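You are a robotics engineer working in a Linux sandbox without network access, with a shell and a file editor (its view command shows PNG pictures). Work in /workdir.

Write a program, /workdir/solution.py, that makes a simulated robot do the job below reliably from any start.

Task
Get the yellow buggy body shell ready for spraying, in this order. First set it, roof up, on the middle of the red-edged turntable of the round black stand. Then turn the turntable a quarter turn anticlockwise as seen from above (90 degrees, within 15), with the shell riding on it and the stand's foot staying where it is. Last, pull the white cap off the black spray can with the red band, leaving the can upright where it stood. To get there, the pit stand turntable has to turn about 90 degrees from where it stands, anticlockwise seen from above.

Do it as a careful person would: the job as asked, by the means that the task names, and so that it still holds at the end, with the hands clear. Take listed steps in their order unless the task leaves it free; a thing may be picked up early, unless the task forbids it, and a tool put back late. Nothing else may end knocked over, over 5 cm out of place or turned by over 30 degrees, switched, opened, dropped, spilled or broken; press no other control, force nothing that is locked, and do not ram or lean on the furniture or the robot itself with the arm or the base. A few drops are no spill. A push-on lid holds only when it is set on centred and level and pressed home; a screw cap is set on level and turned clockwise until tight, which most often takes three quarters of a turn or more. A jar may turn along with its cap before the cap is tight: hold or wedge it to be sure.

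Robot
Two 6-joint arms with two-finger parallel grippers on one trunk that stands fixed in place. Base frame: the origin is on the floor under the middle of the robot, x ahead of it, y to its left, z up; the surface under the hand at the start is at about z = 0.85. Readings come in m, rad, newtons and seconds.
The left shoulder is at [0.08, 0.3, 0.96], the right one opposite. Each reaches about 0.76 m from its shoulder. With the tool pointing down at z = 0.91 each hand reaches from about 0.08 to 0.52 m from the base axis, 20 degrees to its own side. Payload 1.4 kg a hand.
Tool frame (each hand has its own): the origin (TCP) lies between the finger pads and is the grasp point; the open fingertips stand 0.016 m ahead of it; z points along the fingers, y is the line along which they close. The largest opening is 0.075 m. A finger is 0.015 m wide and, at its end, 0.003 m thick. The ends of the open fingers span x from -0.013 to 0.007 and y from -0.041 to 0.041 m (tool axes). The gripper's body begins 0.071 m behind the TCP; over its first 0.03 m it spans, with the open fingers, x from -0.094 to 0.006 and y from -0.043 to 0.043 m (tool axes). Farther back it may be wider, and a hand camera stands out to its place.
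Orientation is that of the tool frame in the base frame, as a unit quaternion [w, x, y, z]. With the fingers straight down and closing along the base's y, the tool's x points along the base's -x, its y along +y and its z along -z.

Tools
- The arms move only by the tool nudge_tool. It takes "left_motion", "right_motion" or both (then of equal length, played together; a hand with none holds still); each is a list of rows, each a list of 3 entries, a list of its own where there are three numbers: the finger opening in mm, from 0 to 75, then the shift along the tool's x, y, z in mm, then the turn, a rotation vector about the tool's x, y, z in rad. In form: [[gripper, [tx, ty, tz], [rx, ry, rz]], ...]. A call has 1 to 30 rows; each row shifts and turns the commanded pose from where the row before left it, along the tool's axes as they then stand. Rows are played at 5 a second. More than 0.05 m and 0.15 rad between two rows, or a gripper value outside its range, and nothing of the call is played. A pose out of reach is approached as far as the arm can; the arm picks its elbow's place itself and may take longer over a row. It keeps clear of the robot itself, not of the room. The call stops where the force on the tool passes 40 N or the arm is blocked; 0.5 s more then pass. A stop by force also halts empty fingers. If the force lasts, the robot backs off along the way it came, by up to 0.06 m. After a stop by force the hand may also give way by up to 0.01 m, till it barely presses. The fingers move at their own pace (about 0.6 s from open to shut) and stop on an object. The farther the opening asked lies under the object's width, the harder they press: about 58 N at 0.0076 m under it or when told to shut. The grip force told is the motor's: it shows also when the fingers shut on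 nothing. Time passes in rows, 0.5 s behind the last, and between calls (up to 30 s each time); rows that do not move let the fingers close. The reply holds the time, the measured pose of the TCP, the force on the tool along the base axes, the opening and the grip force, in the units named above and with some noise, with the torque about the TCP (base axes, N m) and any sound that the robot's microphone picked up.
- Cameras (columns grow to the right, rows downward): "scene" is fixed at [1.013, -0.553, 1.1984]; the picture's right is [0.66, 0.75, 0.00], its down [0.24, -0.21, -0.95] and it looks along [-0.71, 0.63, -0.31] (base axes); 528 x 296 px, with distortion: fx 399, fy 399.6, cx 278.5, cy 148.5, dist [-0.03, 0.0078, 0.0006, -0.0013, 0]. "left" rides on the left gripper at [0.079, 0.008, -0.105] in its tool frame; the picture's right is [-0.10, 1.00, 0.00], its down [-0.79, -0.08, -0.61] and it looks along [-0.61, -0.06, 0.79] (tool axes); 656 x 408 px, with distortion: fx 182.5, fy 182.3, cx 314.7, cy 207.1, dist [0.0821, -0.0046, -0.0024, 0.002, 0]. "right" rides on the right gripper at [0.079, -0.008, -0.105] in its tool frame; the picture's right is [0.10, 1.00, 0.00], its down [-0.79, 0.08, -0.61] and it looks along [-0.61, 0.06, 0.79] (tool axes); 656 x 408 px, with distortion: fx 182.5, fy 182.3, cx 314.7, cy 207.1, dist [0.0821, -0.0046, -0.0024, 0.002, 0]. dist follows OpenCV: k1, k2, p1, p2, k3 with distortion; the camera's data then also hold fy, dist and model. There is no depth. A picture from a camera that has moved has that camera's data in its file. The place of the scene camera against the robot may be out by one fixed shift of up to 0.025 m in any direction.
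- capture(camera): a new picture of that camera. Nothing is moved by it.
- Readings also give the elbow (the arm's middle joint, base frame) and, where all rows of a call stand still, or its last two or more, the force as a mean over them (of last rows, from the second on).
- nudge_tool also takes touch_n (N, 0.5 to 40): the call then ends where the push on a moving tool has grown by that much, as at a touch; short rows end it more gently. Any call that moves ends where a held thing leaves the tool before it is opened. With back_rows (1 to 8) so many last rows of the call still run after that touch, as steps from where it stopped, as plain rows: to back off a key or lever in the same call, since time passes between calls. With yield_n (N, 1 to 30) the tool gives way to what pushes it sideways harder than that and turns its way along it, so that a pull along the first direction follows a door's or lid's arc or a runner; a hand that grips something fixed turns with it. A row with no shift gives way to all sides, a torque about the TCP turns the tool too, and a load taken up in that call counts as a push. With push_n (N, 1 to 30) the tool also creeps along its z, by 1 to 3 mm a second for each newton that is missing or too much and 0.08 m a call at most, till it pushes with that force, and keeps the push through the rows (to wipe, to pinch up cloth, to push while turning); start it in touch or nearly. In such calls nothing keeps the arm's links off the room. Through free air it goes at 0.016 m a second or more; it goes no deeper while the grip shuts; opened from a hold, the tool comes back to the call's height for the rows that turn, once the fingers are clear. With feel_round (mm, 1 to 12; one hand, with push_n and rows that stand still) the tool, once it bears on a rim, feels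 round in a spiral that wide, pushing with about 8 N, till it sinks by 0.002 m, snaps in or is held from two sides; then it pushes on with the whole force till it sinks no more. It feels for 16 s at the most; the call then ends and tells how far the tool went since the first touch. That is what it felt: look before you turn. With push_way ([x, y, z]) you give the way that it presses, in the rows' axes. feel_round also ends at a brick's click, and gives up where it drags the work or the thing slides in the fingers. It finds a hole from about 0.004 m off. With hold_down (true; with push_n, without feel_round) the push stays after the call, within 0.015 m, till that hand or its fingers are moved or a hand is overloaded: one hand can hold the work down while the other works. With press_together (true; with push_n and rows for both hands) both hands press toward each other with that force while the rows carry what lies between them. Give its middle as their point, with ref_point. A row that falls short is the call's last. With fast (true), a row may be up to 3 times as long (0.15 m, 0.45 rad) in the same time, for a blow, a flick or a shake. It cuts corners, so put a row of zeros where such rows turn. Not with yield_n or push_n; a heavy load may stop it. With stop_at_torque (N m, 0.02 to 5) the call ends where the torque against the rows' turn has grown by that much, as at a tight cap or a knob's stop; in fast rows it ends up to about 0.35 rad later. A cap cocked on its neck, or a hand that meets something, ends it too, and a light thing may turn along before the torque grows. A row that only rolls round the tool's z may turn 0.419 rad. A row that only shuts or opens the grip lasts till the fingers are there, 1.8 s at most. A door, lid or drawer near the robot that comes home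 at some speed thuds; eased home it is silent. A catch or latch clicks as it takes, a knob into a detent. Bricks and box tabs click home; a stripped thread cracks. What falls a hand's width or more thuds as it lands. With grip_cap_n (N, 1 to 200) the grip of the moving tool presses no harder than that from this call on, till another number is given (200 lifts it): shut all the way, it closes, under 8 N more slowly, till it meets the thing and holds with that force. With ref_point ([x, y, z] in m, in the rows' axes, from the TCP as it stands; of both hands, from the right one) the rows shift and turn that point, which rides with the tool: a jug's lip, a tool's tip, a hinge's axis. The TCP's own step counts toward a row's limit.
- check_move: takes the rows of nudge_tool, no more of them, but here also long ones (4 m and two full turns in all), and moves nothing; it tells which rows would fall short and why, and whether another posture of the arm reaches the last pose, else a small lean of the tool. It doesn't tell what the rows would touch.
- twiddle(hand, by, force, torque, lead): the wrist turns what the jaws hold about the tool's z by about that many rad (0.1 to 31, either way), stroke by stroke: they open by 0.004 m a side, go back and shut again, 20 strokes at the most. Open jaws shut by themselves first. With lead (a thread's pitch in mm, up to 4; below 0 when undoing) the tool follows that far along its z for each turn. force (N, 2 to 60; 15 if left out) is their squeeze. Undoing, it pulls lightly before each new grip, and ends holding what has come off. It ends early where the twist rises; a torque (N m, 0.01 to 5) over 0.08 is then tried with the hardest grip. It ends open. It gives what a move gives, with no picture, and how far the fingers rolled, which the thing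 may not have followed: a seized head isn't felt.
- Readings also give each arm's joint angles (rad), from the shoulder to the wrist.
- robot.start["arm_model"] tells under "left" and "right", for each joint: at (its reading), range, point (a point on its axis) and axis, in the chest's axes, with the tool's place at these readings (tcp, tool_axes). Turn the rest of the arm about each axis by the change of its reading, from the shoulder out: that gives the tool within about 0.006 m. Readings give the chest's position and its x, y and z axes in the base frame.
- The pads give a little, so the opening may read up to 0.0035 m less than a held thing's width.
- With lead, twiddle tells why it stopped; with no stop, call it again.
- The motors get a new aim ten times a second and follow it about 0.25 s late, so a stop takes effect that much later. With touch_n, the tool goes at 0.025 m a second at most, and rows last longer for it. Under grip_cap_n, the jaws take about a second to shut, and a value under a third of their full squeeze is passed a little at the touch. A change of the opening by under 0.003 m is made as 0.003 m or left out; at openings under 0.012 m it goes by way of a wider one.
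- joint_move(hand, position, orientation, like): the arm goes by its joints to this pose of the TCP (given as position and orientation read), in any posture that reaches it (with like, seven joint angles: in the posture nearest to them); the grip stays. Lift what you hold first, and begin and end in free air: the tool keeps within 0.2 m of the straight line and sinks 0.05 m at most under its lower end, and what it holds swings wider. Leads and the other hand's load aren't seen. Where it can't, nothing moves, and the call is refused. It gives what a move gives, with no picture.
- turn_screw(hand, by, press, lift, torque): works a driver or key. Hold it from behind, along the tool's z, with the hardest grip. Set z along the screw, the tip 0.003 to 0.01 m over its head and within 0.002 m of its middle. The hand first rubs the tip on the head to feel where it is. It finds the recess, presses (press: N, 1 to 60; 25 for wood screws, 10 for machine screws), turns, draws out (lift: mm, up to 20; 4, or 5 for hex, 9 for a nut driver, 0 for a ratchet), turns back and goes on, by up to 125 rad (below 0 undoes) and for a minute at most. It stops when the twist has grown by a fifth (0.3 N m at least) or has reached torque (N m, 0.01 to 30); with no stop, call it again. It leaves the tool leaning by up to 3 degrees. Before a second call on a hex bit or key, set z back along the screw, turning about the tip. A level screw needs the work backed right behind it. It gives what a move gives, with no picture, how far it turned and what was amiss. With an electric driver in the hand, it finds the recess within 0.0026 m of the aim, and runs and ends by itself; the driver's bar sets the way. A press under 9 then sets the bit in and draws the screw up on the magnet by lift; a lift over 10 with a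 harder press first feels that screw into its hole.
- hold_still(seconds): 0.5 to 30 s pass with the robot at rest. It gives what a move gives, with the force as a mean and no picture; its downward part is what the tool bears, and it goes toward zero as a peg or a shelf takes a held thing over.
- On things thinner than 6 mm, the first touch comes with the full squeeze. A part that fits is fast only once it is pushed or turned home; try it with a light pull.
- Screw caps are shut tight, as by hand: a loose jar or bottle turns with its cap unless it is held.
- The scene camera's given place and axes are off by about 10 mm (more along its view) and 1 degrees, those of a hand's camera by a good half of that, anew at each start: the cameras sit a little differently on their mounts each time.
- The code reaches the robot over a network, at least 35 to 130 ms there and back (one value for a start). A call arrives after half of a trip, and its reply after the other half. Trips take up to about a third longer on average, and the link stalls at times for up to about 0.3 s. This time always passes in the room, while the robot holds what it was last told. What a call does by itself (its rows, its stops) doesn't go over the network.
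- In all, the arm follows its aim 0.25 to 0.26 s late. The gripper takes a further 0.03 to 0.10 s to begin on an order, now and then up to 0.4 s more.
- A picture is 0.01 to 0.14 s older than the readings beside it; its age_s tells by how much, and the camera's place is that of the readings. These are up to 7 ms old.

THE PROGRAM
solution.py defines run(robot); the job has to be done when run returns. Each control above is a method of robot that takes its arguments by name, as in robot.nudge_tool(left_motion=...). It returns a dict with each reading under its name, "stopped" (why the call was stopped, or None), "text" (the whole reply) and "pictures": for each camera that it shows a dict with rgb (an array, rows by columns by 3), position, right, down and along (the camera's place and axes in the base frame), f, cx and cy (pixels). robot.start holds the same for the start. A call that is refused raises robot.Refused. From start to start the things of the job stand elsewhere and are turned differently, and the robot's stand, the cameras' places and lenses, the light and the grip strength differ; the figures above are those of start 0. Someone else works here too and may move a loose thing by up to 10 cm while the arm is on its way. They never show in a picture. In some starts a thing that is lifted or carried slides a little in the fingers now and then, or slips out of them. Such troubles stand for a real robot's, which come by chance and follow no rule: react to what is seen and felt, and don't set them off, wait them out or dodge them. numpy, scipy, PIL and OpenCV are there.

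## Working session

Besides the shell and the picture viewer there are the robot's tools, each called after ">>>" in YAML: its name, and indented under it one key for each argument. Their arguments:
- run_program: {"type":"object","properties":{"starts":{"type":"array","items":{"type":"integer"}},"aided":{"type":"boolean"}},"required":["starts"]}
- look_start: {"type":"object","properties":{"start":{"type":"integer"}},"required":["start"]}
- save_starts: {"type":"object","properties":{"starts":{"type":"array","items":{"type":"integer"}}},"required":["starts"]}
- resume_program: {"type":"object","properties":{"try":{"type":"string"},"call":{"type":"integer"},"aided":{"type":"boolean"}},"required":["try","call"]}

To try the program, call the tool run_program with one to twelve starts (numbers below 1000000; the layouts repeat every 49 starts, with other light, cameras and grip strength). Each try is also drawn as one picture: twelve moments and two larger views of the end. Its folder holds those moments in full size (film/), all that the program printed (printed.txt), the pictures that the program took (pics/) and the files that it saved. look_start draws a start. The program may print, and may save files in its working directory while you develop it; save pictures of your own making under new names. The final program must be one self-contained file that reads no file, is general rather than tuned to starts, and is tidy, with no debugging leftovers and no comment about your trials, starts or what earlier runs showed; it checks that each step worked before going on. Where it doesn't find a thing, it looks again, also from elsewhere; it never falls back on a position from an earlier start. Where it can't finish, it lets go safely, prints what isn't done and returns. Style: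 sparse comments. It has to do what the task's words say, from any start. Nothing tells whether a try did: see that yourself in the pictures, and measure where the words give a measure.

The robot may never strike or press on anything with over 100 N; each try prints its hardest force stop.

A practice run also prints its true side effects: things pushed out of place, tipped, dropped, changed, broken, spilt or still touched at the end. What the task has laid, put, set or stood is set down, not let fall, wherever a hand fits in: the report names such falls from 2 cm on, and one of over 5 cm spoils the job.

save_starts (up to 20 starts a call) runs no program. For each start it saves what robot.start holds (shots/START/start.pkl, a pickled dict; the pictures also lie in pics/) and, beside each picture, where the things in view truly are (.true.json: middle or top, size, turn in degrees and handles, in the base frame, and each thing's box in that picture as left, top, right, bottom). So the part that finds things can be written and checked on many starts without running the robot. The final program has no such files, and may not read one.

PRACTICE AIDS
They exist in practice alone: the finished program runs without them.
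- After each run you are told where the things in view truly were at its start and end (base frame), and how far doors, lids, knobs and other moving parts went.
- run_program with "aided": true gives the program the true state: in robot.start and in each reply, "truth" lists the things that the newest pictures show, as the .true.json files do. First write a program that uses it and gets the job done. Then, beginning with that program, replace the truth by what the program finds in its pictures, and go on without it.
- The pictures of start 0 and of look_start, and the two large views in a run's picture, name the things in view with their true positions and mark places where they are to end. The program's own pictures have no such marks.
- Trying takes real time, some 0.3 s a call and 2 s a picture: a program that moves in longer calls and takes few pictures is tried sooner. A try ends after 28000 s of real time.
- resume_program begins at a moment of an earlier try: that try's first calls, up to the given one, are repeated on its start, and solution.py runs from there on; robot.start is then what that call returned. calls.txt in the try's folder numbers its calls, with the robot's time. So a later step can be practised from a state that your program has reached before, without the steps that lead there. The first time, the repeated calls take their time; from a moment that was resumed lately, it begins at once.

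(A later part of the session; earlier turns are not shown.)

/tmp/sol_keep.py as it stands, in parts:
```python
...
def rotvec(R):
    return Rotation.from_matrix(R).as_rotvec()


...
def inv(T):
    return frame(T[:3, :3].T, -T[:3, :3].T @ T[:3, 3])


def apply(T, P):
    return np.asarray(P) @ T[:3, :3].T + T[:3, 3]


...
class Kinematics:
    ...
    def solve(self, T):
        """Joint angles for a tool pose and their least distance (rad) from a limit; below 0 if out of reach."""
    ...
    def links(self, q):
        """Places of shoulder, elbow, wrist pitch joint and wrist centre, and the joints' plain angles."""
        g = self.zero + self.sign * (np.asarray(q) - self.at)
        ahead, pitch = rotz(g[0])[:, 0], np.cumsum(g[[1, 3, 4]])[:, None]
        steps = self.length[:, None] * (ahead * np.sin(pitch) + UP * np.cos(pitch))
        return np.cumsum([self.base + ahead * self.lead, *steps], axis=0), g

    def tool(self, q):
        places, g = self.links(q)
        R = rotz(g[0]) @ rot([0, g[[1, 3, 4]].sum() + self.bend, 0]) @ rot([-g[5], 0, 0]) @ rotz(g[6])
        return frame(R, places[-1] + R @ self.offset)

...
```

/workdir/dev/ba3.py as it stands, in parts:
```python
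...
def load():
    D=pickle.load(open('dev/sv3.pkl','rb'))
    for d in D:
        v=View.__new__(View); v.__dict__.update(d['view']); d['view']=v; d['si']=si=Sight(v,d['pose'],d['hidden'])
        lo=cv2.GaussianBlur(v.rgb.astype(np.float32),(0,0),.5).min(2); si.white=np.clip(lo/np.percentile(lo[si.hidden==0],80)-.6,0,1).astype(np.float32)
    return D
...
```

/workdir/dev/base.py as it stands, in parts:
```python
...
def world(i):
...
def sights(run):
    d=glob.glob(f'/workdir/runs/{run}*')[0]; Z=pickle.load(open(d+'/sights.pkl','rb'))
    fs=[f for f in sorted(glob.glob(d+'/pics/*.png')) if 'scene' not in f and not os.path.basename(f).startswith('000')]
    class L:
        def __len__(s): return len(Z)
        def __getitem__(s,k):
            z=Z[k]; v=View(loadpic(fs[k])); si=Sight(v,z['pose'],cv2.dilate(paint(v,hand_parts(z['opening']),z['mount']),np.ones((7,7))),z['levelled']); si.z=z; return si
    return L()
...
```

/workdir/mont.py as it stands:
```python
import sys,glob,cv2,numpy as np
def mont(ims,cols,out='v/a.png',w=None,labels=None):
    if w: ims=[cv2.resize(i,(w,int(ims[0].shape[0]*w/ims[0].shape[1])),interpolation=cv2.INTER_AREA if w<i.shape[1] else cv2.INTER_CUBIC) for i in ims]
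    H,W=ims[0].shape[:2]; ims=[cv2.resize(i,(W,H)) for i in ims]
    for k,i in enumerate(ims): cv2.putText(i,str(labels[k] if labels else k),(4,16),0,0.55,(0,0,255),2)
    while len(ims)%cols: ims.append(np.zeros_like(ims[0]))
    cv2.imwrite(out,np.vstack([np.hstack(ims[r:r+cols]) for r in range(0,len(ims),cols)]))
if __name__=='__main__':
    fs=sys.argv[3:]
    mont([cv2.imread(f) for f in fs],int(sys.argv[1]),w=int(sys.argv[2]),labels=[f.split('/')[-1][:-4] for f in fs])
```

View /workdir/v/b.png

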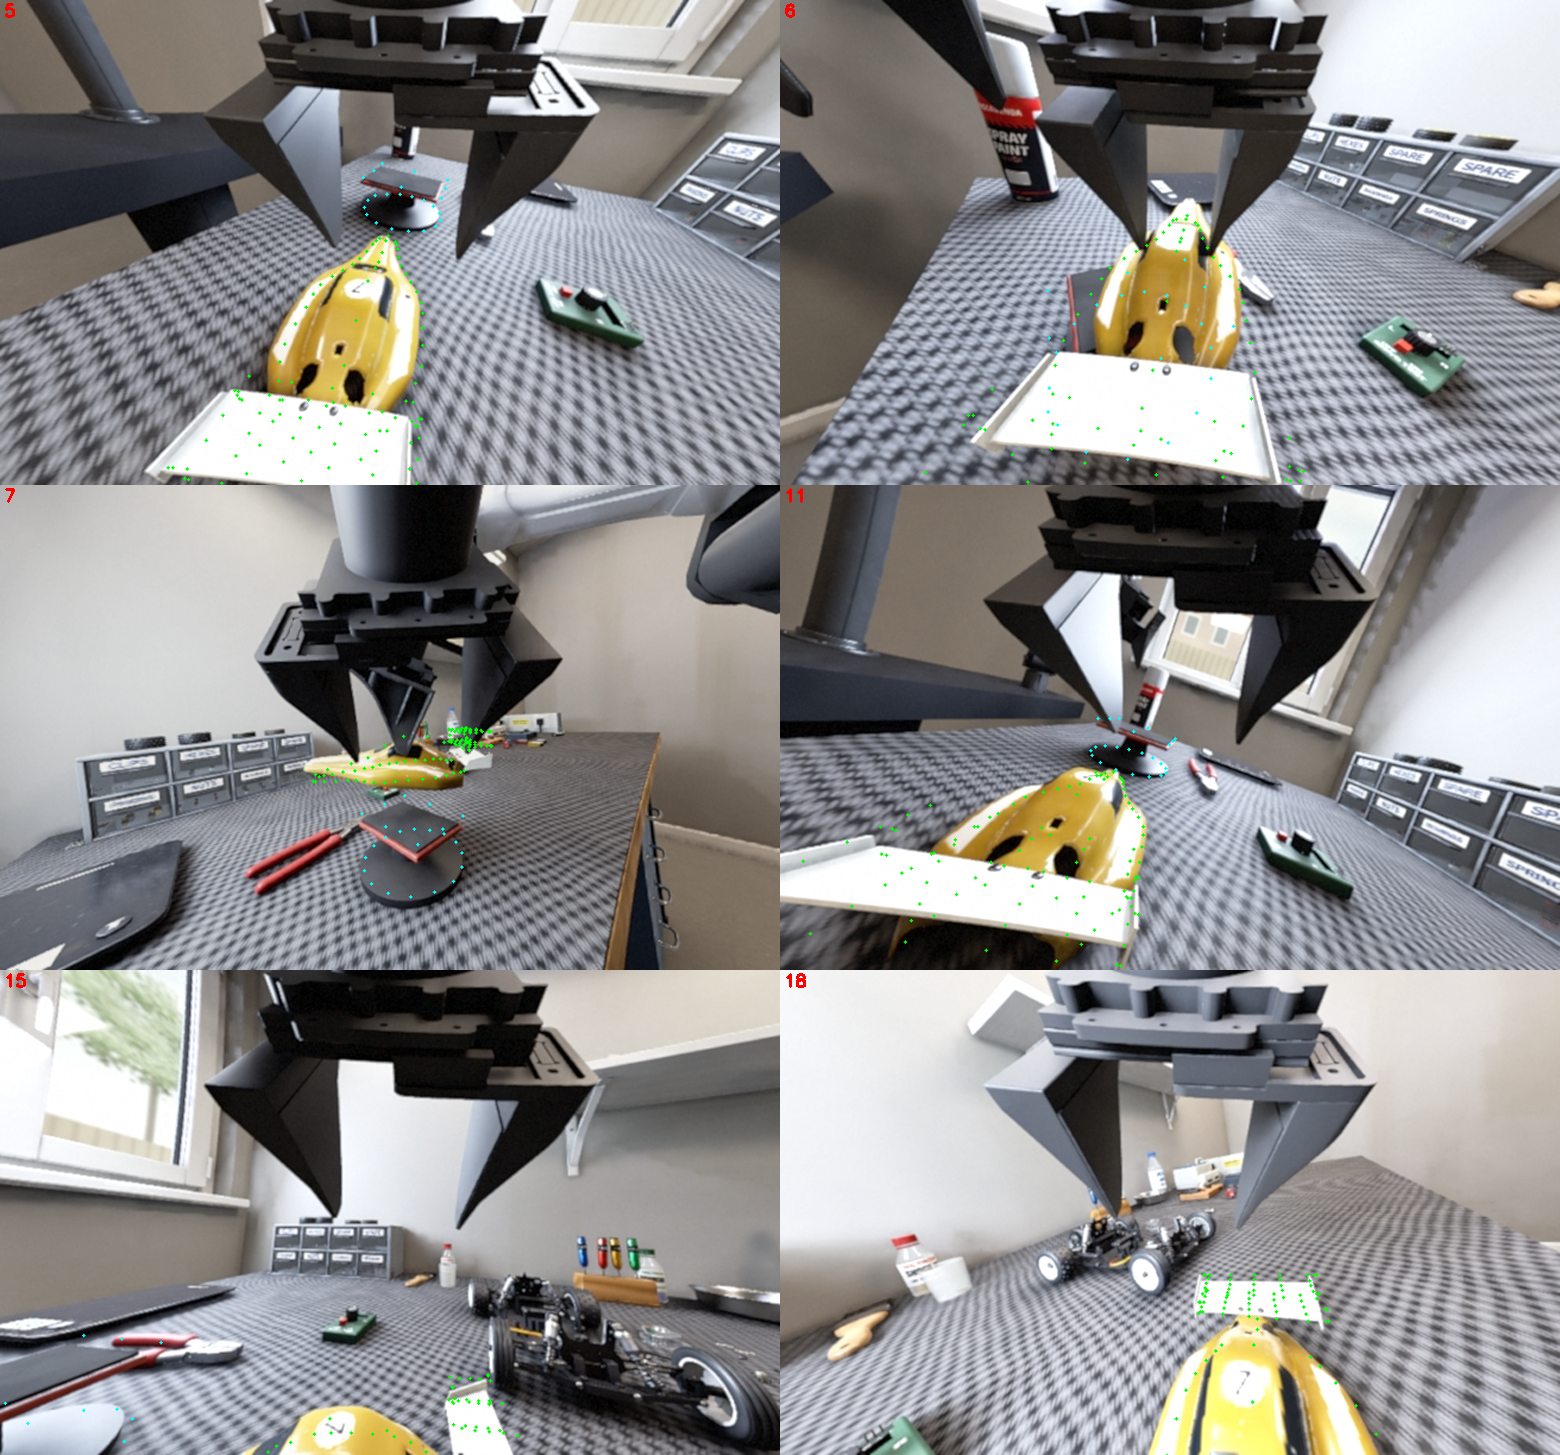

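View /workdir/v/a.png

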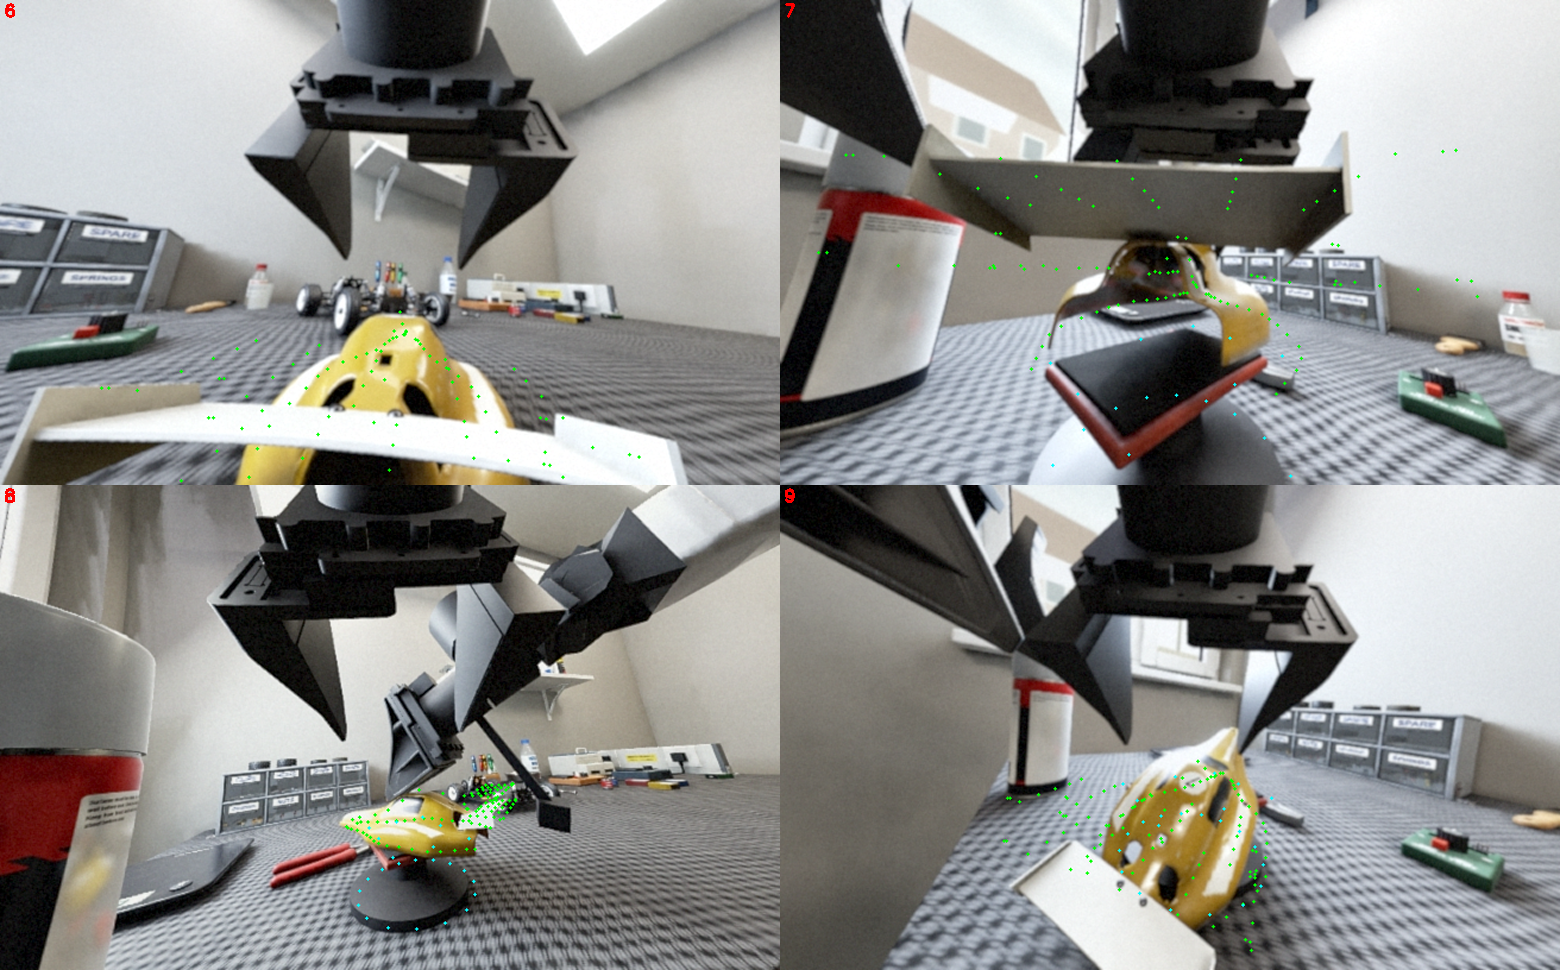

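```bash
cd /workdir; cat > dev/t80.py <<'EOF'
exec(open('dev/base.py').read())
def jac(kin,q,p_tool):
    T=kin.tool(q); out=[]
    for e in np.eye(7):
        U=kin.tool(q+e*1e-5); out.append(np.r_[apply(U,p_tool)-apply(T,p_tool),rotvec(U[:3,:3]@T[:3,:3].T)]/1e-5)
    return np.array(out).T
for d in sorted(glob.glob('runs/02[2-4]_*')):
    Z=pickle.load(open(d+'/sights.pkl','rb')); i=int(d.split('start')[1]); B,L,R=world(i%49)
    for A in (L,R):
        zz=[z for z in Z if z['side']==A.side and z['levelled']]
        if len(zz)<6: continue
        mount=zz[-1]['mount']; rows=[];y=[]
        for z in zz:
            Rd=z['reading']; q=A.kin.solve(Rd)[0]; C=Rd@mount; J=jac(A.kin,q,mount[:3,3])
            e=np.r_[z['pose'][2,3]-C[2,3],rotvec(z['pose'][:3,:3]@C[:3,:3].T)]
            M=np.zeros((6,7)); M[3:,:3]=Rd[:3,:3]; M[:3,3:6]=Rd[:3,:3]; M[2,6]=1
            rows.append(np.hstack([J,M])[2:]); y.append(e)
        X=np.array(rows); y=np.array(y); w=np.array([1/0.0015,*[1/0.005]*3]); pr=1/np.array([.02,.02,1e-6,.02,.05,.05,.05,.01,.01,.01,.002,.002,.002,.003])
        k=np.ones(len(y))
        for it in range(6):
            Xw=(X*w[:,None]*k[:,None,None]).reshape(-1,X.shape[2]); yw=(y*w*k[:,None]).ravel()
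            x=np.linalg.solve(Xw.T@Xw+np.diag(pr**2),Xw.T@yw); r=y-X@x; k=1/np.sqrt(1+((r*w)**2).sum(1)/9)
        sc=np.array([1000,57.3,57.3,57.3])
        print(d[5:],A.side,len(y),'raw sd',(y.std(0)*sc).round(1),'res',(np.sqrt((r**2).mean(0))*sc).round(1),'med',(np.median(abs(r),0)*sc).round(1),'dq',np.degrees(x[[0,1,3,4,5,6]]).round(1),'m',np.degrees(x[7:10]).round(1),(x[10:]*1000).round(1))
EOF
python3 dev/t80.py
```

```text
022_start17 right 16 raw sd [2.9 1.  1.2 0.5] res [2.4 0.4 0.4 0.4] med [1.  0.3 0.3 0.2] dq [-0.5  0.8  0.2  2.   1.8  1.1] m [-0.4 -0.8  0.1] [-0.1 -0.1 -0.8  1.3]
022_start18 left 9 raw sd [0.4 0.9 0.2 0.2] res [0.5 0.1 0.1 0.1] med [0.4 0.1 0.1 0.1] dq [ 1.1 -0.5  0.6  2.   1.9 -1.4] m [-0.2 -0.4  0. ] [-0.6 -0.   1.7 -1.2]
022_start18 right 25 raw sd [1.  1.2 2.  0.5] res [0.9 0.4 0.3 0.4] med [0.9 0.1 0.2 0.3] dq [-1.5 -0.3  0.8  0.5 -0.4  4.8] m [-0.3 -0.4  0.2] [ 0.4  0.   0.2 -1.1]
022_start7 right 17 raw sd [2.1 0.1 0.7 0.3] res [0.8 0.1 0.2 0.3] med [0.6 0.1 0.1 0.3] dq [ 0.4  1.2 -0.8  0.   0.   1.9] m [ 0.1 -0.2  0.1] [ 0.4 -0.1 -1.   1.1]
022_start8 right 13 raw sd [1.5 0.5 1.8 0.5] res [1.1 0.2 0.2 0.4] med [0.8 0.2 0.1 0.2] dq [-0.7  0.7 -0.5 -0.4 -2.9  4.2] m [-0.1 -0.3  0.2] [-1.   0.1  0.4  1. ]
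023_start11 right 6 raw sd [2.4 0.4 0.7 0.3] res [1.4 0.2 0.3 0.2] med [1.2 0.1 0.1 0.2] dq [ 0.1  1.2 -0.9 -1.7  0.6 -2.2] m [-0.1 -0.1 -0.1] [-0.4 -0.  -0.7  1.7]
023_start12 left 8 raw sd [1.8 0.6 1.  0.6] res [1.7 0.2 0.2 0.3] med [0.9 0.2 0.1 0.2] dq [-0.4  0.5 -0.1 -1.6  1.   2.1] m [-0.  -0.9 -0.1] [ 0.  -0.   0.   0.1]
023_start12 right 16 raw sd [1.9 0.3 1.  0.4] res [1.3 0.2 0.4 0.3] med [0.9 0.1 0.3 0.2] dq [-0.2  0.4  0.1  0.6  1.5  2. ] m [-0.5 -0.1  0.1] [ 1.1  0.  -0.9 -0.3]
023_start18 left 19 raw sd [3.7 0.6 0.5 0.8] res [2.7 0.2 0.3 0.3] med [2.1 0.1 0.2 0.2] dq [ 0.8 -1.1  0.7  2.6  2.2 -1.8] m [ 0.4 -0.5  0. ] [ 0.1  0.2  0.4 -1.3]
023_start18 right 111 raw sd [1.8 1.1 2.  0.5] res [1.3 0.4 0.4 0.5] med [0.8 0.1 0.2 0.3] dq [-1.7 -0.5  1.1  0.4 -0.4  4.8] m [-0.4 -0.4  0. ] [ 1.9  0.9 -1.7 -1.5]
023_start7 left 10 raw sd [1.7 0.5 0.1 0.2] res [0.3 0.1 0.2 0.2] med [0.2 0.1 0.1 0.1] dq [-0.7  0.7  0.6  1.8 -0.4 -0.3] m [-0.1  0.1  0. ] [ 0.2 -0.   0.1 -0.5]
023_start7 right 12 raw sd [2.2 0.2 0.6 0.2] res [1.3 0.1 0.3 0.2] med [1.1 0.1 0.1 0.1] dq [ 0.5  0.9 -0.4 -0.   0.3  1.8] m [-0.2 -0.3  0.1] [ 0.5 -0.1 -1.2  1.1]
023_start8 left 6 raw sd [1.6 0.5 0.6 0.2] res [1.3 0.3 0.3 0.5] med [0.7 0.2 0.2 0.3] dq [-0.6 -0.1  0.3 -0.3 -0.6 -2. ] m [-0.2 -0.7  0.1] [-0.3 -0.   0.9 -0.8]
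023_start8 right 21 raw sd [1.7 0.6 1.4 0.8] res [1.5 0.3 0.3 0.4] med [0.8 0.2 0.1 0.2] dq [-1.5  0.8 -0.6 -0.2 -2.9  3.6] m [-0.4 -0.6  0.1] [-0.2  0.  -0.4  0.7]
023_start9 left 31 raw sd [4.6 1.7 0.5 0.5] res [4.6 0.5 0.6 0.5] med [1.2 0.4 0.3 0.4] dq [ 1.5  1.5 -0.3  1.5  0.9  5.9] m [ 0.   0.3 -0.2] [-0.3 -0.4  0.5 -0.4]
023_start9 right 48 raw sd [2.3 2.7 1.5 0.9] res [1.7 0.2 0.4 0.3] med [1.3 0.1 0.4 0.2] dq [-0.7  0.7 -0.2  4.  -0.9 -7.6] m [-0.3  0.1 -0.4] [-1.5  0.9  2.3 -0.7]
024_start11 left 6 raw sd [2.  1.3 0.3 0.3] res [1.3 0.2 0.2 0.4] med [0.9 0.1 0.2 0.4] dq [-0.3  0.7  0.3  1.  -0.1 -0.4] m [-0.1 -0.8  0. ] [ 0.5 -0.  -0.6 -0.1]
024_start11 right 12 raw sd [2.  0.4 0.6 0.5] res [1.7 0.2 0.3 0.4] med [1.  0.2 0.1 0.3] dq [ 0.   0.9 -0.7 -1.6  1.  -2.3] m [-0.4 -0.2 -0.1] [ 0.3 -0.1 -1.2  1.2]
024_start14 left 8 raw sd [1.8 0.3 1.2 0.6] res [2.  0.3 0.3 0.5] med [0.8 0.1 0.1 0.2] dq [-0.6  0.6  0.1  0.3  1.2  1.8] m [ 0.1 -1.1 -0.1] [-0.7  0.   1.3 -0.6]
024_start14 right 17 raw sd [3.  0.8 1.1 0.5] res [2.1 0.4 0.3 0.3] med [0.8 0.2 0.2 0.2] dq [ 0.2  0.7 -0.2  1.9  0.9 -2.7] m [-0.2 -0.  -0.1] [ 1.   0.  -1.2 -0.2]
024_start18 left 9 raw sd [0.9 0.1 0.1 0.7] res [0.5 0.1 0.2 0.2] med [0.3 0.  0.1 0.1] dq [-0.2  0.1  0.6  0.9  1.3 -2.4] m [-0.1  0.2  0.1] [-0.   0.1  0.7 -1. ]
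024_start18 right 35 raw sd [1.9 0.7 1.3 0.9] res [1.7 0.4 0.8 0.5] med [1.1 0.2 0.4 0.3] dq [-2.  -0.3  0.6  0.1 -1.7  4.4] m [0.6 0.6 0.2] [-0.6 -0.   2.2 -1.7]
024_start19 left 6 raw sd [1.7 0.6 0.3 0.4] res [1.8 0.1 0.2 0.4] med [1.3 0.1 0.1 0.3] dq [-1.1  0.5 -0.1 -3.  -0.4  0.7] m [-0.3 -0.2 -0. ] [ 0.4  0.1 -0.1 -0.5]
024_start19 right 15 raw sd [1.9 0.5 0.6 0.3] res [1.5 0.3 0.3 0.4] med [0.8 0.1 0.2 0.2] dq [-0.4  0.9 -0.4 -1.4 -1.  -1.8] m [-0.1 -0.4 -0.1] [ 1.1 -0.2 -1.7  1. ]
024_start21 right 15 raw sd [1.7 0.6 1.1 0.6] res [1.8 0.2 0.3 0.4] med [1.  0.1 0.2 0.3] dq [ 0.4  0.1  0.  -0.8  1.3  2.1] m [-0.2 -0.   0.1] [ 0.4  0.  -0.2 -0.5]
024_start9 left 12 raw sd [4.6 1.  0.8 0.5] res [1.5 0.1 0.1 0.4] med [0.7 0.1 0.1 0.3] dq [-1.7  2.1 -0.   1.6 -1.3  3.2] m [-0.2 -0.7 -0.1] [-0.7  0.  -1.   1.9]
024_start9 right 25 raw sd [6.5 1.9 3.1 1.2] res [7.  0.5 1.1 0.4] med [1.8 0.2 0.2 0.3] dq [ 0.6  0.2  0.7  3.6 -0.2 -6.4] m [ 0.2 -0.  -0.5] [ 2.6  1.4 -3.  -0.3]
```

```bash
cd /workdir; cat > dev/t81.py <<'EOF'
exec(open('dev/base.py').read())
import re
def jac(kin,q,p_tool):
    T=kin.tool(q); out=[]
    for e in np.eye(7):
        U=kin.tool(q+e*1e-5); out.append(np.r_[apply(U,p_tool)-apply(T,p_tool),rotvec(U[:3,:3]@T[:3,:3].T)]/1e-5)
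    return np.array(out).T
data=[]
for d in sorted(glob.glob('runs/0[12]*_*')):
    if not os.path.exists(d+'/sights.pkl'): continue
    Z=pickle.load(open(d+'/sights.pkl','rb')); i=int(d.split('start')[1]); B,L,R=world(i%49)
    errs={}; k=None
    for l in open(d+'/log.txt'):
        m=re.match(r'#(\d+) ',l)
        if m: k=int(m.group(1))
        m=re.match(r'\s+spot (\w+) \[(.*?)\].*err \[\s*(\S+)\s+(\S+?)\s*\]',l)
        if m and k is not None:
            p=np.array(m.group(2).split(),float)
            errs.setdefault(k,[]).append((m.group(1),np.linalg.norm(p[:2]-Z[k]['pose'][:2,3]),float(m.group(3))/1000,float(m.group(4))/1000))
    for A in (L,R):
        zz=[(k,z) for k,z in enumerate(Z) if z['side']==A.side and z['levelled'] and 'mount' in z]
        if len(zz)<4: continue
        obs=[]
        for k,z in zz:
            mount=z['mount']; Rd=z['reading']; q=A.kin.solve(Rd)[0]; C=Rd@mount; J=jac(A.kin,q,mount[:3,3])
            e=np.r_[z['pose'][:3,3]-C[:3,3],rotvec(z['pose'][:3,:3]@C[:3,:3].T)]
            es=[x for x in errs.get(k,[]) if x[1]<0.33]
            e[:2]=e[:2]-np.mean([x[2:] for x in es],0) if es else np.nan
            obs.append(dict(k=k,q=q,g=A.kin.links(q)[1],J=J,Jt=jac(A.kin,q,np.array([-.03,0,-.1])),R=Rd,e=e,op=z['opening'],links=A.kin.links(q)[0]))
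        data.append((d[5:],A.side,obs))
pickle.dump(data,open('dev/cal.pkl','wb')); print(len(data),sum(len(o) for *_,o in data))
EOF
python3 dev/t81.py
cat > dev/t82.py <<'EOF'
import pickle,numpy as np
np.set_printoptions(precision=2,suppress=True,linewidth=200)
data=pickle.load(open('dev/cal.pkl','rb'))
sc=np.array([1000]*3+[57.3]*3)
for name,side,obs in data:
    X=[];y=[]
    for o in obs:
        M=np.zeros((6,7)); M[3:,:3]=o['R'][:3,:3]; M[:3,3:6]=o['R'][:3,:3]; M[2,6]=1
        X.append(np.hstack([o['J'],M])); y.append(o['e'])
    X=np.array(X);y=np.array(y)
    w=np.array([1/0.0015,*[1/0.005]*3]); pr=1/np.array([.02,.02,1e-6,.02,.05,.05,.05,.005,.01,.005,.001,.001,.001,.002]); k=np.ones(len(y))
    for it in range(6):
        Xw=(X[:,2:]*w[:,None]*k[:,None,None]).reshape(-1,X.shape[2]); yw=(y[:,2:]*w*k[:,None]).ravel()
        x=np.linalg.solve(Xw.T@Xw+np.diag(pr**2),Xw.T@yw); r=y-X@x; k=1/np.sqrt(1+((r[:,2:]*w)**2).sum(1)/9)
    ok=~np.isnan(y[:,0])
    if ok.sum()<3: continue
    # present way: rotation about the TCP
    now=np.array([o['e'][:2]-np.cross(o['e'][3:],o['R'][:3,:3]@[.079,0,-.105])[:2] for o in obs])
    print(name,side,ok.sum(),'now mean',now[ok].mean(0)*1000,'sd',now[ok].std(0)*1000,'| model mean',r[ok,:2].mean(0)*1000,'sd',r[ok,:2].std(0)*1000)
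EOF
python3 dev/t82.py
```

```text
41 712
016_start4 left 4 now mean [2.18 5.06] sd [0.32 1.79] | model mean [-8.03 -1.86] sd [0.31 1.78]
016_start4 right 11 now mean [-0.69 -2.63] sd [2.17 4.54] | model mean [-6.26 -1.29] sd [1.6  6.61]
017_start4 right 6 now mean [-0.37  0.77] sd [1.72 2.87] | model mean [-3.11  2.88] sd [0.32 3.51]
020_start23 right 8 now mean [-2.37 -3.71] sd [3.03 3.71] | model mean [-5.17 -7.33] sd [2.66 3.63]
020_start4 right 8 now mean [-0.26 -1.67] sd [2.16 3.82] | model mean [-4.48 -0.12] sd [2.35 5.01]
020_start6 left 3 now mean [-7.73  1.55] sd [1.53 4.63] | model mean [-16.17  -5.09] sd [2.41 3.51]
020_start6 right 11 now mean [ 1.   -2.41] sd [1.53 6.01] | model mean [5.25 2.01] sd [1.76 4.14]
021_start17 right 9 now mean [ 2.49 -1.16] sd [5.39 6.49] | model mean [7.32 6.23] sd [7.86 4.91]
021_start7 right 12 now mean [-1.56 -4.19] sd [1.84 3.77] | model mean [  1.35 -12.38] sd [3.53 5.02]
021_start8 right 13 now mean [-3.72 -3.28] sd [1.62 2.23] | model mean [-5.95 -5.73] sd [0.97 1.93]
022_start17 left 3 now mean [-4.72  2.92] sd [0.95 0.82] | model mean [-24.11  -2.26] sd [0.21 1.2 ]
022_start17 right 11 now mean [-0.73 -2.71] sd [1.6  2.87] | model mean [3.09 4.59] sd [2.56 2.29]
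022_start18 left 9 now mean [2.78 1.53] sd [2.1  4.32] | model mean [10.46  1.62] sd [0.73 0.74]
022_start18 right 12 now mean [-3.29 -5.24] sd [1.05 2.89] | model mean [-2.86  3.98] sd [1.58 1.81]
022_start7 right 17 now mean [-0.93 -0.58] sd [1.33 1.62] | model mean [-2.91 -5.09] sd [1.04 1.76]
022_start8 right 12 now mean [-3.59 -2.76] sd [1.92 1.97] | model mean [-5.4  -7.37] sd [1.75 1.33]
023_start11 right 5 now mean [-1.21  3.13] sd [2.11 1.06] | model mean [-11.25   1.29] sd [1.85 1.22]
023_start12 left 5 now mean [-4.77 -0.03] sd [0.87 4.01] | model mean [-9.84 -4.62] sd [1.59 1.78]
023_start12 right 11 now mean [-0.39 -2.33] sd [1.01 1.64] | model mean [0.5  0.86] sd [1.   1.34]
023_start18 left 15 now mean [ 1.1  -2.46] sd [4.39 4.28] | model mean [10.68  3.59] sd [4.7  1.67]
023_start18 right 51 now mean [-3.96 -6.28] sd [2.28 5.36] | model mean [-4.83  4.77] sd [5.41 5.25]
023_start7 left 3 now mean [5.4  5.65] sd [0.79 0.74] | model mean [ 6.89 -2.14] sd [0.8  1.03]
023_start7 right 9 now mean [-1.39 -1.61] sd [1.1  1.52] | model mean [-0.62 -7.17] sd [1.12 1.65]
023_start8 left 3 now mean [0.23 1.14] sd [0.28 0.94] | model mean [-0.89 -3.31] sd [2.51 1.98]
023_start8 right 15 now mean [-3.44 -2.29] sd [1.77 1.65] | model mean [-5.48 -2.78] sd [0.96 1.43]
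023_start9 right 5 now mean [10.51 -8.1 ] sd [1.87 2.88] | model mean [14.7   3.02] sd [1.59 0.76]
024_start11 right 9 now mean [-2.02  3.75] sd [1.72 1.29] | model mean [-10.2    1.84] sd [1.51 1.13]
024_start14 left 5 now mean [-4.14  2.91] sd [2.24 6.9 ] | model mean [-5.26 -1.59] sd [4.11 7.19]
024_start14 right 11 now mean [ 1.65 -2.22] sd [2.38 2.61] | model mean [6.59 0.09] sd [0.84 1.72]
024_start19 left 4 now mean [-3.94 -1.19] sd [1.04 2.06] | model mean [-17.65  -8.93] sd [1.54 1.93]
024_start19 right 12 now mean [-1.62  0.45] sd [1.62 1.29] | model mean [-8.45 -1.28] sd [1.66 2.01]
024_start21 right 11 now mean [-1.53  0.67] sd [1.55 1.41] | model mean [-3.15 -2.65] sd [1.73 1.5 ]
024_start9 left 6 now mean [-0.18  6.57] sd [2.59 1.21] | model mean [-2.63  2.99] sd [1.58 2.92]
024_start9 right 20 now mean [ 7.01 -3.26] sd [4.86 4.66] | model mean [20.42 -0.39] sd [3.81 1.87]
```

```bash
cd /workdir; cat > dev/t83.py <<'EOF'
import pickle,numpy as np,sys
from scipy.optimize import minimize
np.set_printoptions(precision=2,suppress=True,linewidth=200)
data=pickle.load(open('dev/cal.pkl','rb'))
cam=np.array([.079,0,-.105]); JS=[0,1,3,4,5,6]
def feats(o):
    R=o['R'][:3,:3]; F={}
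    for j in JS: F[f'q{j}']=o['J'][:,j]
    for i,a in enumerate('xyz'):
        e=R[:,i]; F['toolrot'+a]=np.r_[np.cross(e,R@cam),e]; F['toolsh'+a]=np.r_[e,0,0,0]*.1; F['camrot'+a]=np.r_[0,0,0,e]
        e=np.eye(3)[i]; F['basesh'+a]=np.r_[e,0,0,0]*.1; F['worldrot'+a]=np.r_[np.cross(e,R@cam),e]
    g=o['g']; pit=np.cumsum(g[[1,3,4]])
    tq={j:-o['Jt'][2,j] for j in JS[1:]}
    for j in JS[1:]:
        F[f'flex{j}']=o['J'][:,j]*tq[j]/[0,.4,0,.3,.1,.1,.03][j]
    for j in (5,6): F[f'lash{j}']=o['J'][:,j]*np.tanh(tq[j]/.003)
    return F
names=list(feats(data[0][2][0])); n=len(names)
D=[]
for name,side,obs in data:
    if len(obs)>40: obs=obs[:40]
    X=np.array([np.array(list(feats(o).values())).T for o in obs]); y=np.array([o['e'] for o in obs])
    D.append([name,side,X,y,np.where(np.isnan(y),0,1.)])
sig=np.array([.002,.002,.0015,.005,.005,.005]); mu=np.zeros(n); var=np.full(n,.02**2)
for it in range(150):
    ms=[];vs=[];rs=[]
    for d in D:
        name,side,X,y,k=d; y0=np.nan_to_num(y); W=np.sqrt(k)/sig
        A=(X*W[...,None]).reshape(-1,n); b=(y0*W).ravel()
        S=np.linalg.inv(A.T@A+np.diag(1/var)); m=S@(A.T@b+mu/var); ms.append(m); vs.append(np.diag(S))
        r=y-X@m; r2=r**2+np.einsum('abi,ij,abj->ab',X,S,X)
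        d[4]=np.where(np.isnan(y),0,5/(4+np.nan_to_num(r2)/sig**2)); rs.append(np.where(np.isnan(y),np.nan,r2*d[4]))
    ms=np.array(ms); mu=ms.mean(0); var=((ms-mu)**2).mean(0)+np.mean(vs,0); sig=np.sqrt(np.nanmean(np.vstack(rs),0))
print('noise',sig*[1000,1000,1000,57.3,57.3,57.3])
for a,m,v in zip(names,mu,var):
    s=100 if 'sh' in a[-3:] and 'lash' not in a else 57.3
    print(f'{a:10} mean {m*s:6.2f} sd {np.sqrt(v)*s:6.2f}')
print(np.corrcoef(ms.T)[np.ix_([0,1,2,3,4,5,6,7,11,12,16,17],[0,1,2,3,4,5,6,7,11,12,16,17])]); print([names[i] for i in [0,1,2,3,4,5,6,7,11,12,16,17]])
EOF
python3 dev/t83.py
```

```text
noise [1.16 1.61 1.29 0.15 0.22 0.25]
q0         mean   1.40 sd   8.75
q1         mean   0.42 sd   0.59
q3         mean  -0.37 sd   0.22
q4         mean   0.67 sd   1.78
q5         mean  -0.00 sd   1.67
q6         mean  -0.01 sd   2.83
toolrotx   mean   0.02 sd   0.15
toolshx    mean  -0.20 sd   0.52
camrotx    mean  -0.16 sd   0.17
baseshx    mean   1.37 sd   7.76
worldrotx  mean  -0.16 sd   0.61
toolroty   mean   0.15 sd   0.25
toolshy    mean   1.34 sd   0.76
camroty    mean  -0.60 sd   0.07
baseshy    mean  -1.73 sd   2.97
worldroty  mean  -0.62 sd   0.50
toolrotz   mean   0.12 sd   1.64
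toolshz    mean  -1.61 sd   3.65
camrotz    mean   0.37 sd   0.67
baseshz    mean  -0.60 sd   1.52
worldrotz  mean   1.56 sd  10.03
flex1      mean   0.08 sd   0.28
flex3      mean   0.29 sd   0.22
flex4      mean   0.18 sd   0.53
flex5      mean   0.62 sd   0.73
flex6      mean  -1.15 sd   0.65
lash5      mean  -0.09 sd   0.24
lash6      mean   0.36 sd   0.08
[[ 1.    0.15  0.28  0.17 -0.34 -0.1   0.05 -0.02  0.1  -0.12  0.13  0.05]
 [ 0.15  1.   -0.2   0.04  0.22 -0.29 -0.39 -0.06 -0.14  0.06 -0.44 -0.59]
 [ 0.28 -0.2   1.    0.31  0.16 -0.2   0.56  0.37 -0.08  0.07 -0.08 -0.07]
 [ 0.17  0.04  0.31  1.   -0.04 -0.25  0.04 -0.16  0.29  0.28 -0.23  0.38]
 [-0.34  0.22  0.16 -0.04  1.   -0.32  0.05  0.12 -0.13  0.21 -0.42 -0.29]
 [-0.1  -0.29 -0.2  -0.25 -0.32  1.    0.08  0.23 -0.22 -0.14  0.48 -0.02]
 [ 0.05 -0.39  0.56  0.04  0.05  0.08  1.    0.37 -0.04  0.14 -0.08 -0.1 ]
 [-0.02 -0.06  0.37 -0.16  0.12  0.23  0.37  1.   -0.56 -0.05 -0.05 -0.42]
 [ 0.1  -0.14 -0.08  0.29 -0.13 -0.22 -0.04 -0.56  1.    0.02 -0.09  0.49]
 [-0.12  0.06  0.07  0.28  0.21 -0.14  0.14 -0.05  0.02  1.   -0.57 -0.01]
 [ 0.13 -0.44 -0.08 -0.23 -0.42  0.48 -0.08 -0.05 -0.09 -0.57  1.    0.23]
 [ 0.05 -0.59 -0.07  0.38 -0.29 -0.02 -0.1  -0.42  0.49 -0.01  0.23  1.  ]]
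['q0', 'q1', 'q3', 'q4', 'q5', 'q6', 'toolrotx', 'toolshx', 'toolroty', 'toolshy', 'toolrotz', 'toolshz']
```

```bash
cd /workdir; sed -i 's/if x\[1\]<0.33\]/if x[1]<0.33 and abs(x[2])<.03 and abs(x[3])<.03]/' dev/t81.py; python3 dev/t81.py; sed -i 's/range(150)/range(600)/' dev/t83.py; python3 dev/t83.py | head -30
```

```text
41 712
noise [1.11 1.61 1.3  0.15 0.23 0.25]
q0         mean  -0.10 sd   0.69
q1         mean   0.44 sd   0.56
q3         mean  -0.51 sd   0.10
q4         mean   0.73 sd   1.83
q5         mean   0.11 sd   1.47
q6         mean   0.21 sd   2.94
toolrotx   mean   0.01 sd   0.25
toolshx    mean  -0.62 sd   0.25
camrotx    mean  -0.10 sd   0.18
baseshx    mean   1.11 sd   7.79
worldrotx  mean  -0.14 sd   0.54
toolroty   mean   0.02 sd   0.21
toolshy    mean   0.82 sd   0.43
camroty    mean  -0.46 sd   0.03
baseshy    mean  -1.57 sd   2.57
worldroty  mean  -0.66 sd   0.55
toolrotz   mean   0.50 sd   1.74
toolshz    mean  -1.75 sd   3.78
camrotz    mean  -0.12 sd   0.63
baseshz    mean  -0.78 sd   1.96
worldrotz  mean   0.03 sd   0.26
flex1      mean   0.09 sd   0.27
flex3      mean   0.34 sd   0.13
flex4      mean   0.20 sd   0.53
flex5      mean   0.58 sd   0.74
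flex6      mean  -1.48 sd   0.23
lash5      mean  -0.09 sd   0.24
lash6      mean   0.39 sd   0.03
[[ 1.    0.27  0.21 -0.01  0.82 -0.41  0.22  0.05  0.    0.17 -0.31 -0.36]
```

```bash
cd /workdir; cat > dev/t84.py <<'EOF'
src=open('dev/t83.py').read().split("names=list")[0]; exec(src)
ALL=list(feats(data[0][2][0]))
def run(names,show=False):
    n=len(names); D=[]
    for name,side,obs in data:
        obs=obs[:40]; X=np.array([np.array([F[k] for k in names]).T for F in map(feats,obs)]); y=np.array([o['e'] for o in obs]); D.append([name,side,X,y,np.where(np.isnan(y),0,1.),obs])
    sig=np.array([.002,.002,.0015,.005,.005,.005]); mu=np.zeros(n); var=np.full(n,.02**2)
    for it in range(200):
        ms=[];vs=[];rs=[]
        for d in D:
            name,side,X,y,k,_=d; y0=np.nan_to_num(y); W=np.sqrt(k)/sig
            A=(X*W[...,None]).reshape(-1,n); b=(y0*W).ravel()
            S=np.linalg.inv(A.T@A+np.diag(1/var)); m=S@(A.T@b+mu/var); ms.append(m); vs.append(np.diag(S))
            r=y-X@m; r2=r**2+np.einsum('abi,ij,abj->ab',X,S,X)
            d[4]=np.where(np.isnan(y),0,5/(4+np.nan_to_num(r2)/sig**2)); rs.append(np.where(np.isnan(y),np.nan,r2*d[4]))
        ms=np.array(ms); mu=ms.mean(0); var=((ms-mu)**2).mean(0)+np.mean(vs,0); sig=np.sqrt(np.nanmean(np.vstack(rs),0))
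    pred=[];old=[];dxy=[];oxy=[]
    for name,side,X,y,_,obs in D:
        last=None
        for t in range(1,len(y)):
            k=np.ones(t)
            for it in range(4):
                A=(X[:t,2:]/sig[2:,None]*k[:,None,None]).reshape(-1,n); b=(y[:t,2:]/sig[2:]*k[:,None]).ravel()
                m=np.linalg.solve(A.T@A+np.diag(1/var),A.T@b+mu/var); k=1/np.sqrt(1+(((y[:t,2:]-X[:t,2:]@m)/sig[2:])**2).sum(1)/12)
            tcp=lambda e,o:np.r_[e[:3]-np.cross(e[3:],o['R'][:3,:3]@cam),e[3:]]
            if np.linalg.norm(obs[t]['q']-obs[t-1]['q'])>.3 and t>1:
                pred.append(tcp(np.nan_to_num(y[t]-X[t]@m),obs[t])[2:]); old.append((tcp(np.nan_to_num(y[t]),obs[t])-tcp(np.nan_to_num(y[t-1]),obs[t-1]))[2:])
                for s in range(t-1,max(t-3,0),-1):
                    if not np.isnan(y[t,0]+y[s,0]):
                        dxy.append(((y[t]-X[t]@m)-(y[s]-X[s]@m))[:2]); oxy.append((tcp(y[t],obs[t])-tcp(y[s],obs[s]))[:2]); break
    q=lambda a,sc:np.percentile(abs(np.array(a))*sc,[50,90,98],axis=0).T.round(1).tolist()
    print(names); print(' noise',sig*[1000,1000,1000,57.3,57.3,57.3]); print(' pred',q(pred,[1000,57.3,57.3,57.3]),'xy',q(dxy,1000))
    if show: print(' old ',q(old,[1000,57.3,57.3,57.3]),'xy',q(oxy,1000))
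    print('  ',', '.join(f"{a} {m*(100 if 'sh' in a[-3:] and 'lash' not in a else 57.3):.2f}±{np.sqrt(v)*(100 if 'sh' in a[-3:] and 'lash' not in a else 57.3):.2f}" for a,m,v in zip(names,mu,var)))
Q=['q0','q1','q3','q4','q5','q6','baseshx','baseshy','baseshz']
run(ALL,True); run(Q); run(Q+['toolshz','camroty']); run(Q+['toolshz','camroty','flex5','flex6']); run(Q+['toolshz','camroty','flex1','flex3','flex4','flex5','flex6']);run(Q+['toolshz','camroty','flex1','flex3','flex4','flex5','flex6','worldrotx','worldroty'])
EOF
python3 dev/t84.py
```

```text
['q0', 'q1', 'q3', 'q4', 'q5', 'q6', 'toolrotx', 'toolshx', 'camrotx', 'baseshx', 'worldrotx', 'toolroty', 'toolshy', 'camroty', 'baseshy', 'worldroty', 'toolrotz', 'toolshz', 'camrotz', 'baseshz', 'worldrotz', 'flex1', 'flex3', 'flex4', 'flex5', 'flex6', 'lash5', 'lash6']
 noise [1.11 1.61 1.3  0.15 0.23 0.25]
 pred [[0.9, 2.5, 6.5], [0.1, 0.5, 0.8], [0.2, 0.7, 1.1], [0.2, 0.6, 0.9]] xy [[1.6, 4.8, 8.4], [1.7, 5.4, 11.2]]
 old  [[2.0, 5.8, 8.9], [0.7, 2.8, 5.0], [1.1, 2.8, 4.8], [0.6, 1.4, 2.4]] xy [[2.0, 4.9, 9.1], [2.7, 8.7, 13.0]]
   q0 -0.10±0.69, q1 0.43±0.57, q3 -0.37±0.15, q4 0.69±1.82, q5 0.11±1.47, q6 0.22±2.92, toolrotx 0.01±0.23, toolshx -0.56±0.39, camrotx -0.10±0.21, baseshx 1.17±7.81, worldrotx -0.14±0.54, toolroty 0.02±0.21, toolshy 0.83±0.62, camroty -0.46±0.05, baseshy -1.57±2.56, worldroty -0.67±0.55, toolrotz 0.51±1.80, toolshz -1.71±3.75, camrotz -0.12±0.57, baseshz -0.60±1.85, worldrotz 0.03±0.26, flex1 0.10±0.28, flex3 0.24±0.15, flex4 0.23±0.54, flex5 0.59±0.74, flex6 -1.18±0.49, lash5 -0.09±0.24, lash6 0.36±0.06
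['q0', 'q1', 'q3', 'q4', 'q5', 'q6', 'baseshx', 'baseshy', 'baseshz']
 noise [1.23 1.92 1.65 0.3  0.3  0.3 ]
 pred [[1.1, 2.9, 5.6], [0.2, 0.7, 1.1], [0.3, 0.7, 1.3], [0.3, 0.6, 0.9]] xy [[1.4, 5.1, 10.7], [1.8, 6.9, 13.0]]
   q0 -0.08±0.70, q1 0.28±0.34, q3 0.02±0.06, q4 0.02±1.98, q5 0.23±1.39, q6 0.10±3.37, baseshx -1.94±8.68, baseshy -1.28±2.84, baseshz -1.28±1.62
['q0', 'q1', 'q3', 'q4', 'q5', 'q6', 'baseshx', 'baseshy', 'baseshz', 'toolshz', 'camroty']
 noise [1.3  1.78 1.46 0.22 0.29 0.3 ]
 pred [[1.0, 2.7, 5.7], [0.2, 0.6, 1.0], [0.3, 0.7, 1.3], [0.3, 0.6, 0.9]] xy [[1.5, 5.3, 11.0], [1.9, 6.1, 12.4]]
   q0 -0.13±0.73, q1 0.49±0.38, q3 -0.29±0.06, q4 0.56±1.94, q5 0.25±1.37, q6 0.02±3.39, baseshx -0.50±8.39, baseshy -1.49±3.13, baseshz -2.68±1.48, toolshz -1.95±2.79, camroty -0.51±0.39
['q0', 'q1', 'q3', 'q4', 'q5', 'q6', 'baseshx', 'baseshy', 'baseshz', 'toolshz', 'camroty', 'flex5', 'flex6']
 noise [1.28 1.8  1.45 0.22 0.29 0.28]
 pred [[1.0, 2.6, 5.8], [0.2, 0.6, 1.0], [0.3, 0.7, 1.3], [0.3, 0.6, 0.9]] xy [[1.6, 5.4, 10.9], [1.8, 6.4, 12.5]]
   q0 -0.10±0.73, q1 0.50±0.39, q3 -0.28±0.06, q4 0.53±1.94, q5 0.28±1.39, q6 0.05±3.36, baseshx -0.59±8.40, baseshy -1.27±3.02, baseshz -2.51±1.63, toolshz -1.86±2.87, camroty -0.49±0.32, flex5 -0.32±2.41, flex6 0.80±0.49
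['q0', 'q1', 'q3', 'q4', 'q5', 'q6', 'baseshx', 'baseshy', 'baseshz', 'toolshz', 'camroty', 'flex1', 'flex3', 'flex4', 'flex5', 'flex6']
 noise [1.24 1.83 1.35 0.19 0.28 0.27]
 pred [[0.8, 2.6, 6.3], [0.2, 0.6, 1.0], [0.3, 0.7, 1.2], [0.3, 0.6, 0.9]] xy [[1.7, 5.3, 11.0], [1.8, 6.5, 12.4]]
   q0 -0.11±0.73, q1 0.28±0.55, q3 -0.79±0.07, q4 0.18±1.83, q5 0.28±1.40, q6 0.05±3.37, baseshx -0.82±8.34, baseshy -0.92±2.88, baseshz -1.68±1.87, toolshz -0.70±3.43, camroty -0.63±0.35, flex1 0.18±0.20, flex3 0.52±0.07, flex4 0.54±0.96, flex5 0.00±2.62, flex6 0.67±0.81
['q0', 'q1', 'q3', 'q4', 'q5', 'q6', 'baseshx', 'baseshy', 'baseshz', 'toolshz', 'camroty', 'flex1', 'flex3', 'flex4', 'flex5', 'flex6', 'worldrotx', 'worldroty']
 noise [1.24 1.67 1.31 0.15 0.25 0.28]
 pred [[0.8, 2.6, 6.5], [0.2, 0.5, 0.9], [0.2, 0.7, 1.1], [0.3, 0.7, 0.9]] xy [[1.7, 5.2, 10.2], [1.6, 5.5, 11.9]]
   q0 -0.11±0.80, q1 0.39±0.56, q3 -0.44±0.11, q4 0.70±1.84, q5 0.13±1.47, q6 0.19±3.39, baseshx 0.78±8.03, baseshy -1.55±2.86, baseshz 0.41±2.33, toolshz -1.01±3.78, camroty -0.41±0.17, flex1 0.15±0.27, flex3 0.29±0.11, flex4 0.24±0.54, flex5 0.15±1.02, flex6 1.91±0.46, worldrotx -0.14±0.51, worldroty -0.71±0.52
```

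```bash
cd /workdir; for f in job arm plan kin things; do cp dev/$f.py dev/${f}_c6.py; done; cat dev/sub.py; cat mk.sh; grep -n "turn_error\|shift_error\|as_read\|as_true" dev/{job,plan,bench,dbg,base,t70}.py
```

```text
def sub(p,*pairs):
    s=open(p).read()
    for a,b in pairs:
        assert s.count(a)==1,(p,a,s.count(a)); s=s.replace(a,b)
    open(p,'w').write(s)
#!/bin/bash
cd /workdir
{ printf 'from copy import copy\nfrom functools import cached_property, partial\nfrom itertools import product\nimport cv2\nfrom scipy.spatial.distance import cdist\nfrom scipy.ndimage import binary_fill_holes, gaussian_filter1d\nfrom scipy.spatial import cKDTree\n'; for f in kin cam weave edges hand body things arm bench plan dbg "$@"; do cat dev/$f.py; printf '\n\n'; done; } > solution.py
python3 -m py_compile solution.py
dev/job.py:40:        say('look', arm.side, 'lev', sight.levelled, 'err', np.degrees(rotvec(arm.turn_error)).round(1), (arm.shift_error * 1000).round(1))
dev/job.py:105:        arm.shift_error += shift
dev/job.py:385:        arm.shift_error[:2] += (self.things["can"] @ H - G)[:2, 3]
dev/job.py:392:        self.check(arm.send([arm.kin.bearing(arm.as_read(raised(G, 0.012)), UP * CAN_WEIGHT)], step=0.006))
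dev/plan.py:10:        a, b = (arm.kin.solve(arm.as_read(T))[0] for T in (A, B))
dev/plan.py:11:        path = [arm.as_true(arm.kin.tool(a + (b - a) * u)) for u in np.linspace(0, 1, 2 * len(path) + 1)[1:-1]] + [B]
dev/dbg.py:49:    z = {a.side: {k: a.__dict__[k] for k in ('turn_error', 'shift_error', 'mount', 'command')} for a in (job.left, job.right)}
dev/base.py:46:    for A in (L,R): A.turn_error=np.eye(3); A.shift_error=np.zeros(3)
dev/t70.py:8:        A.turn_error=rot(rng.normal(0,.05,3)); A.shift_error=np.array([0,0,rng.normal(-.003,.005)])
```

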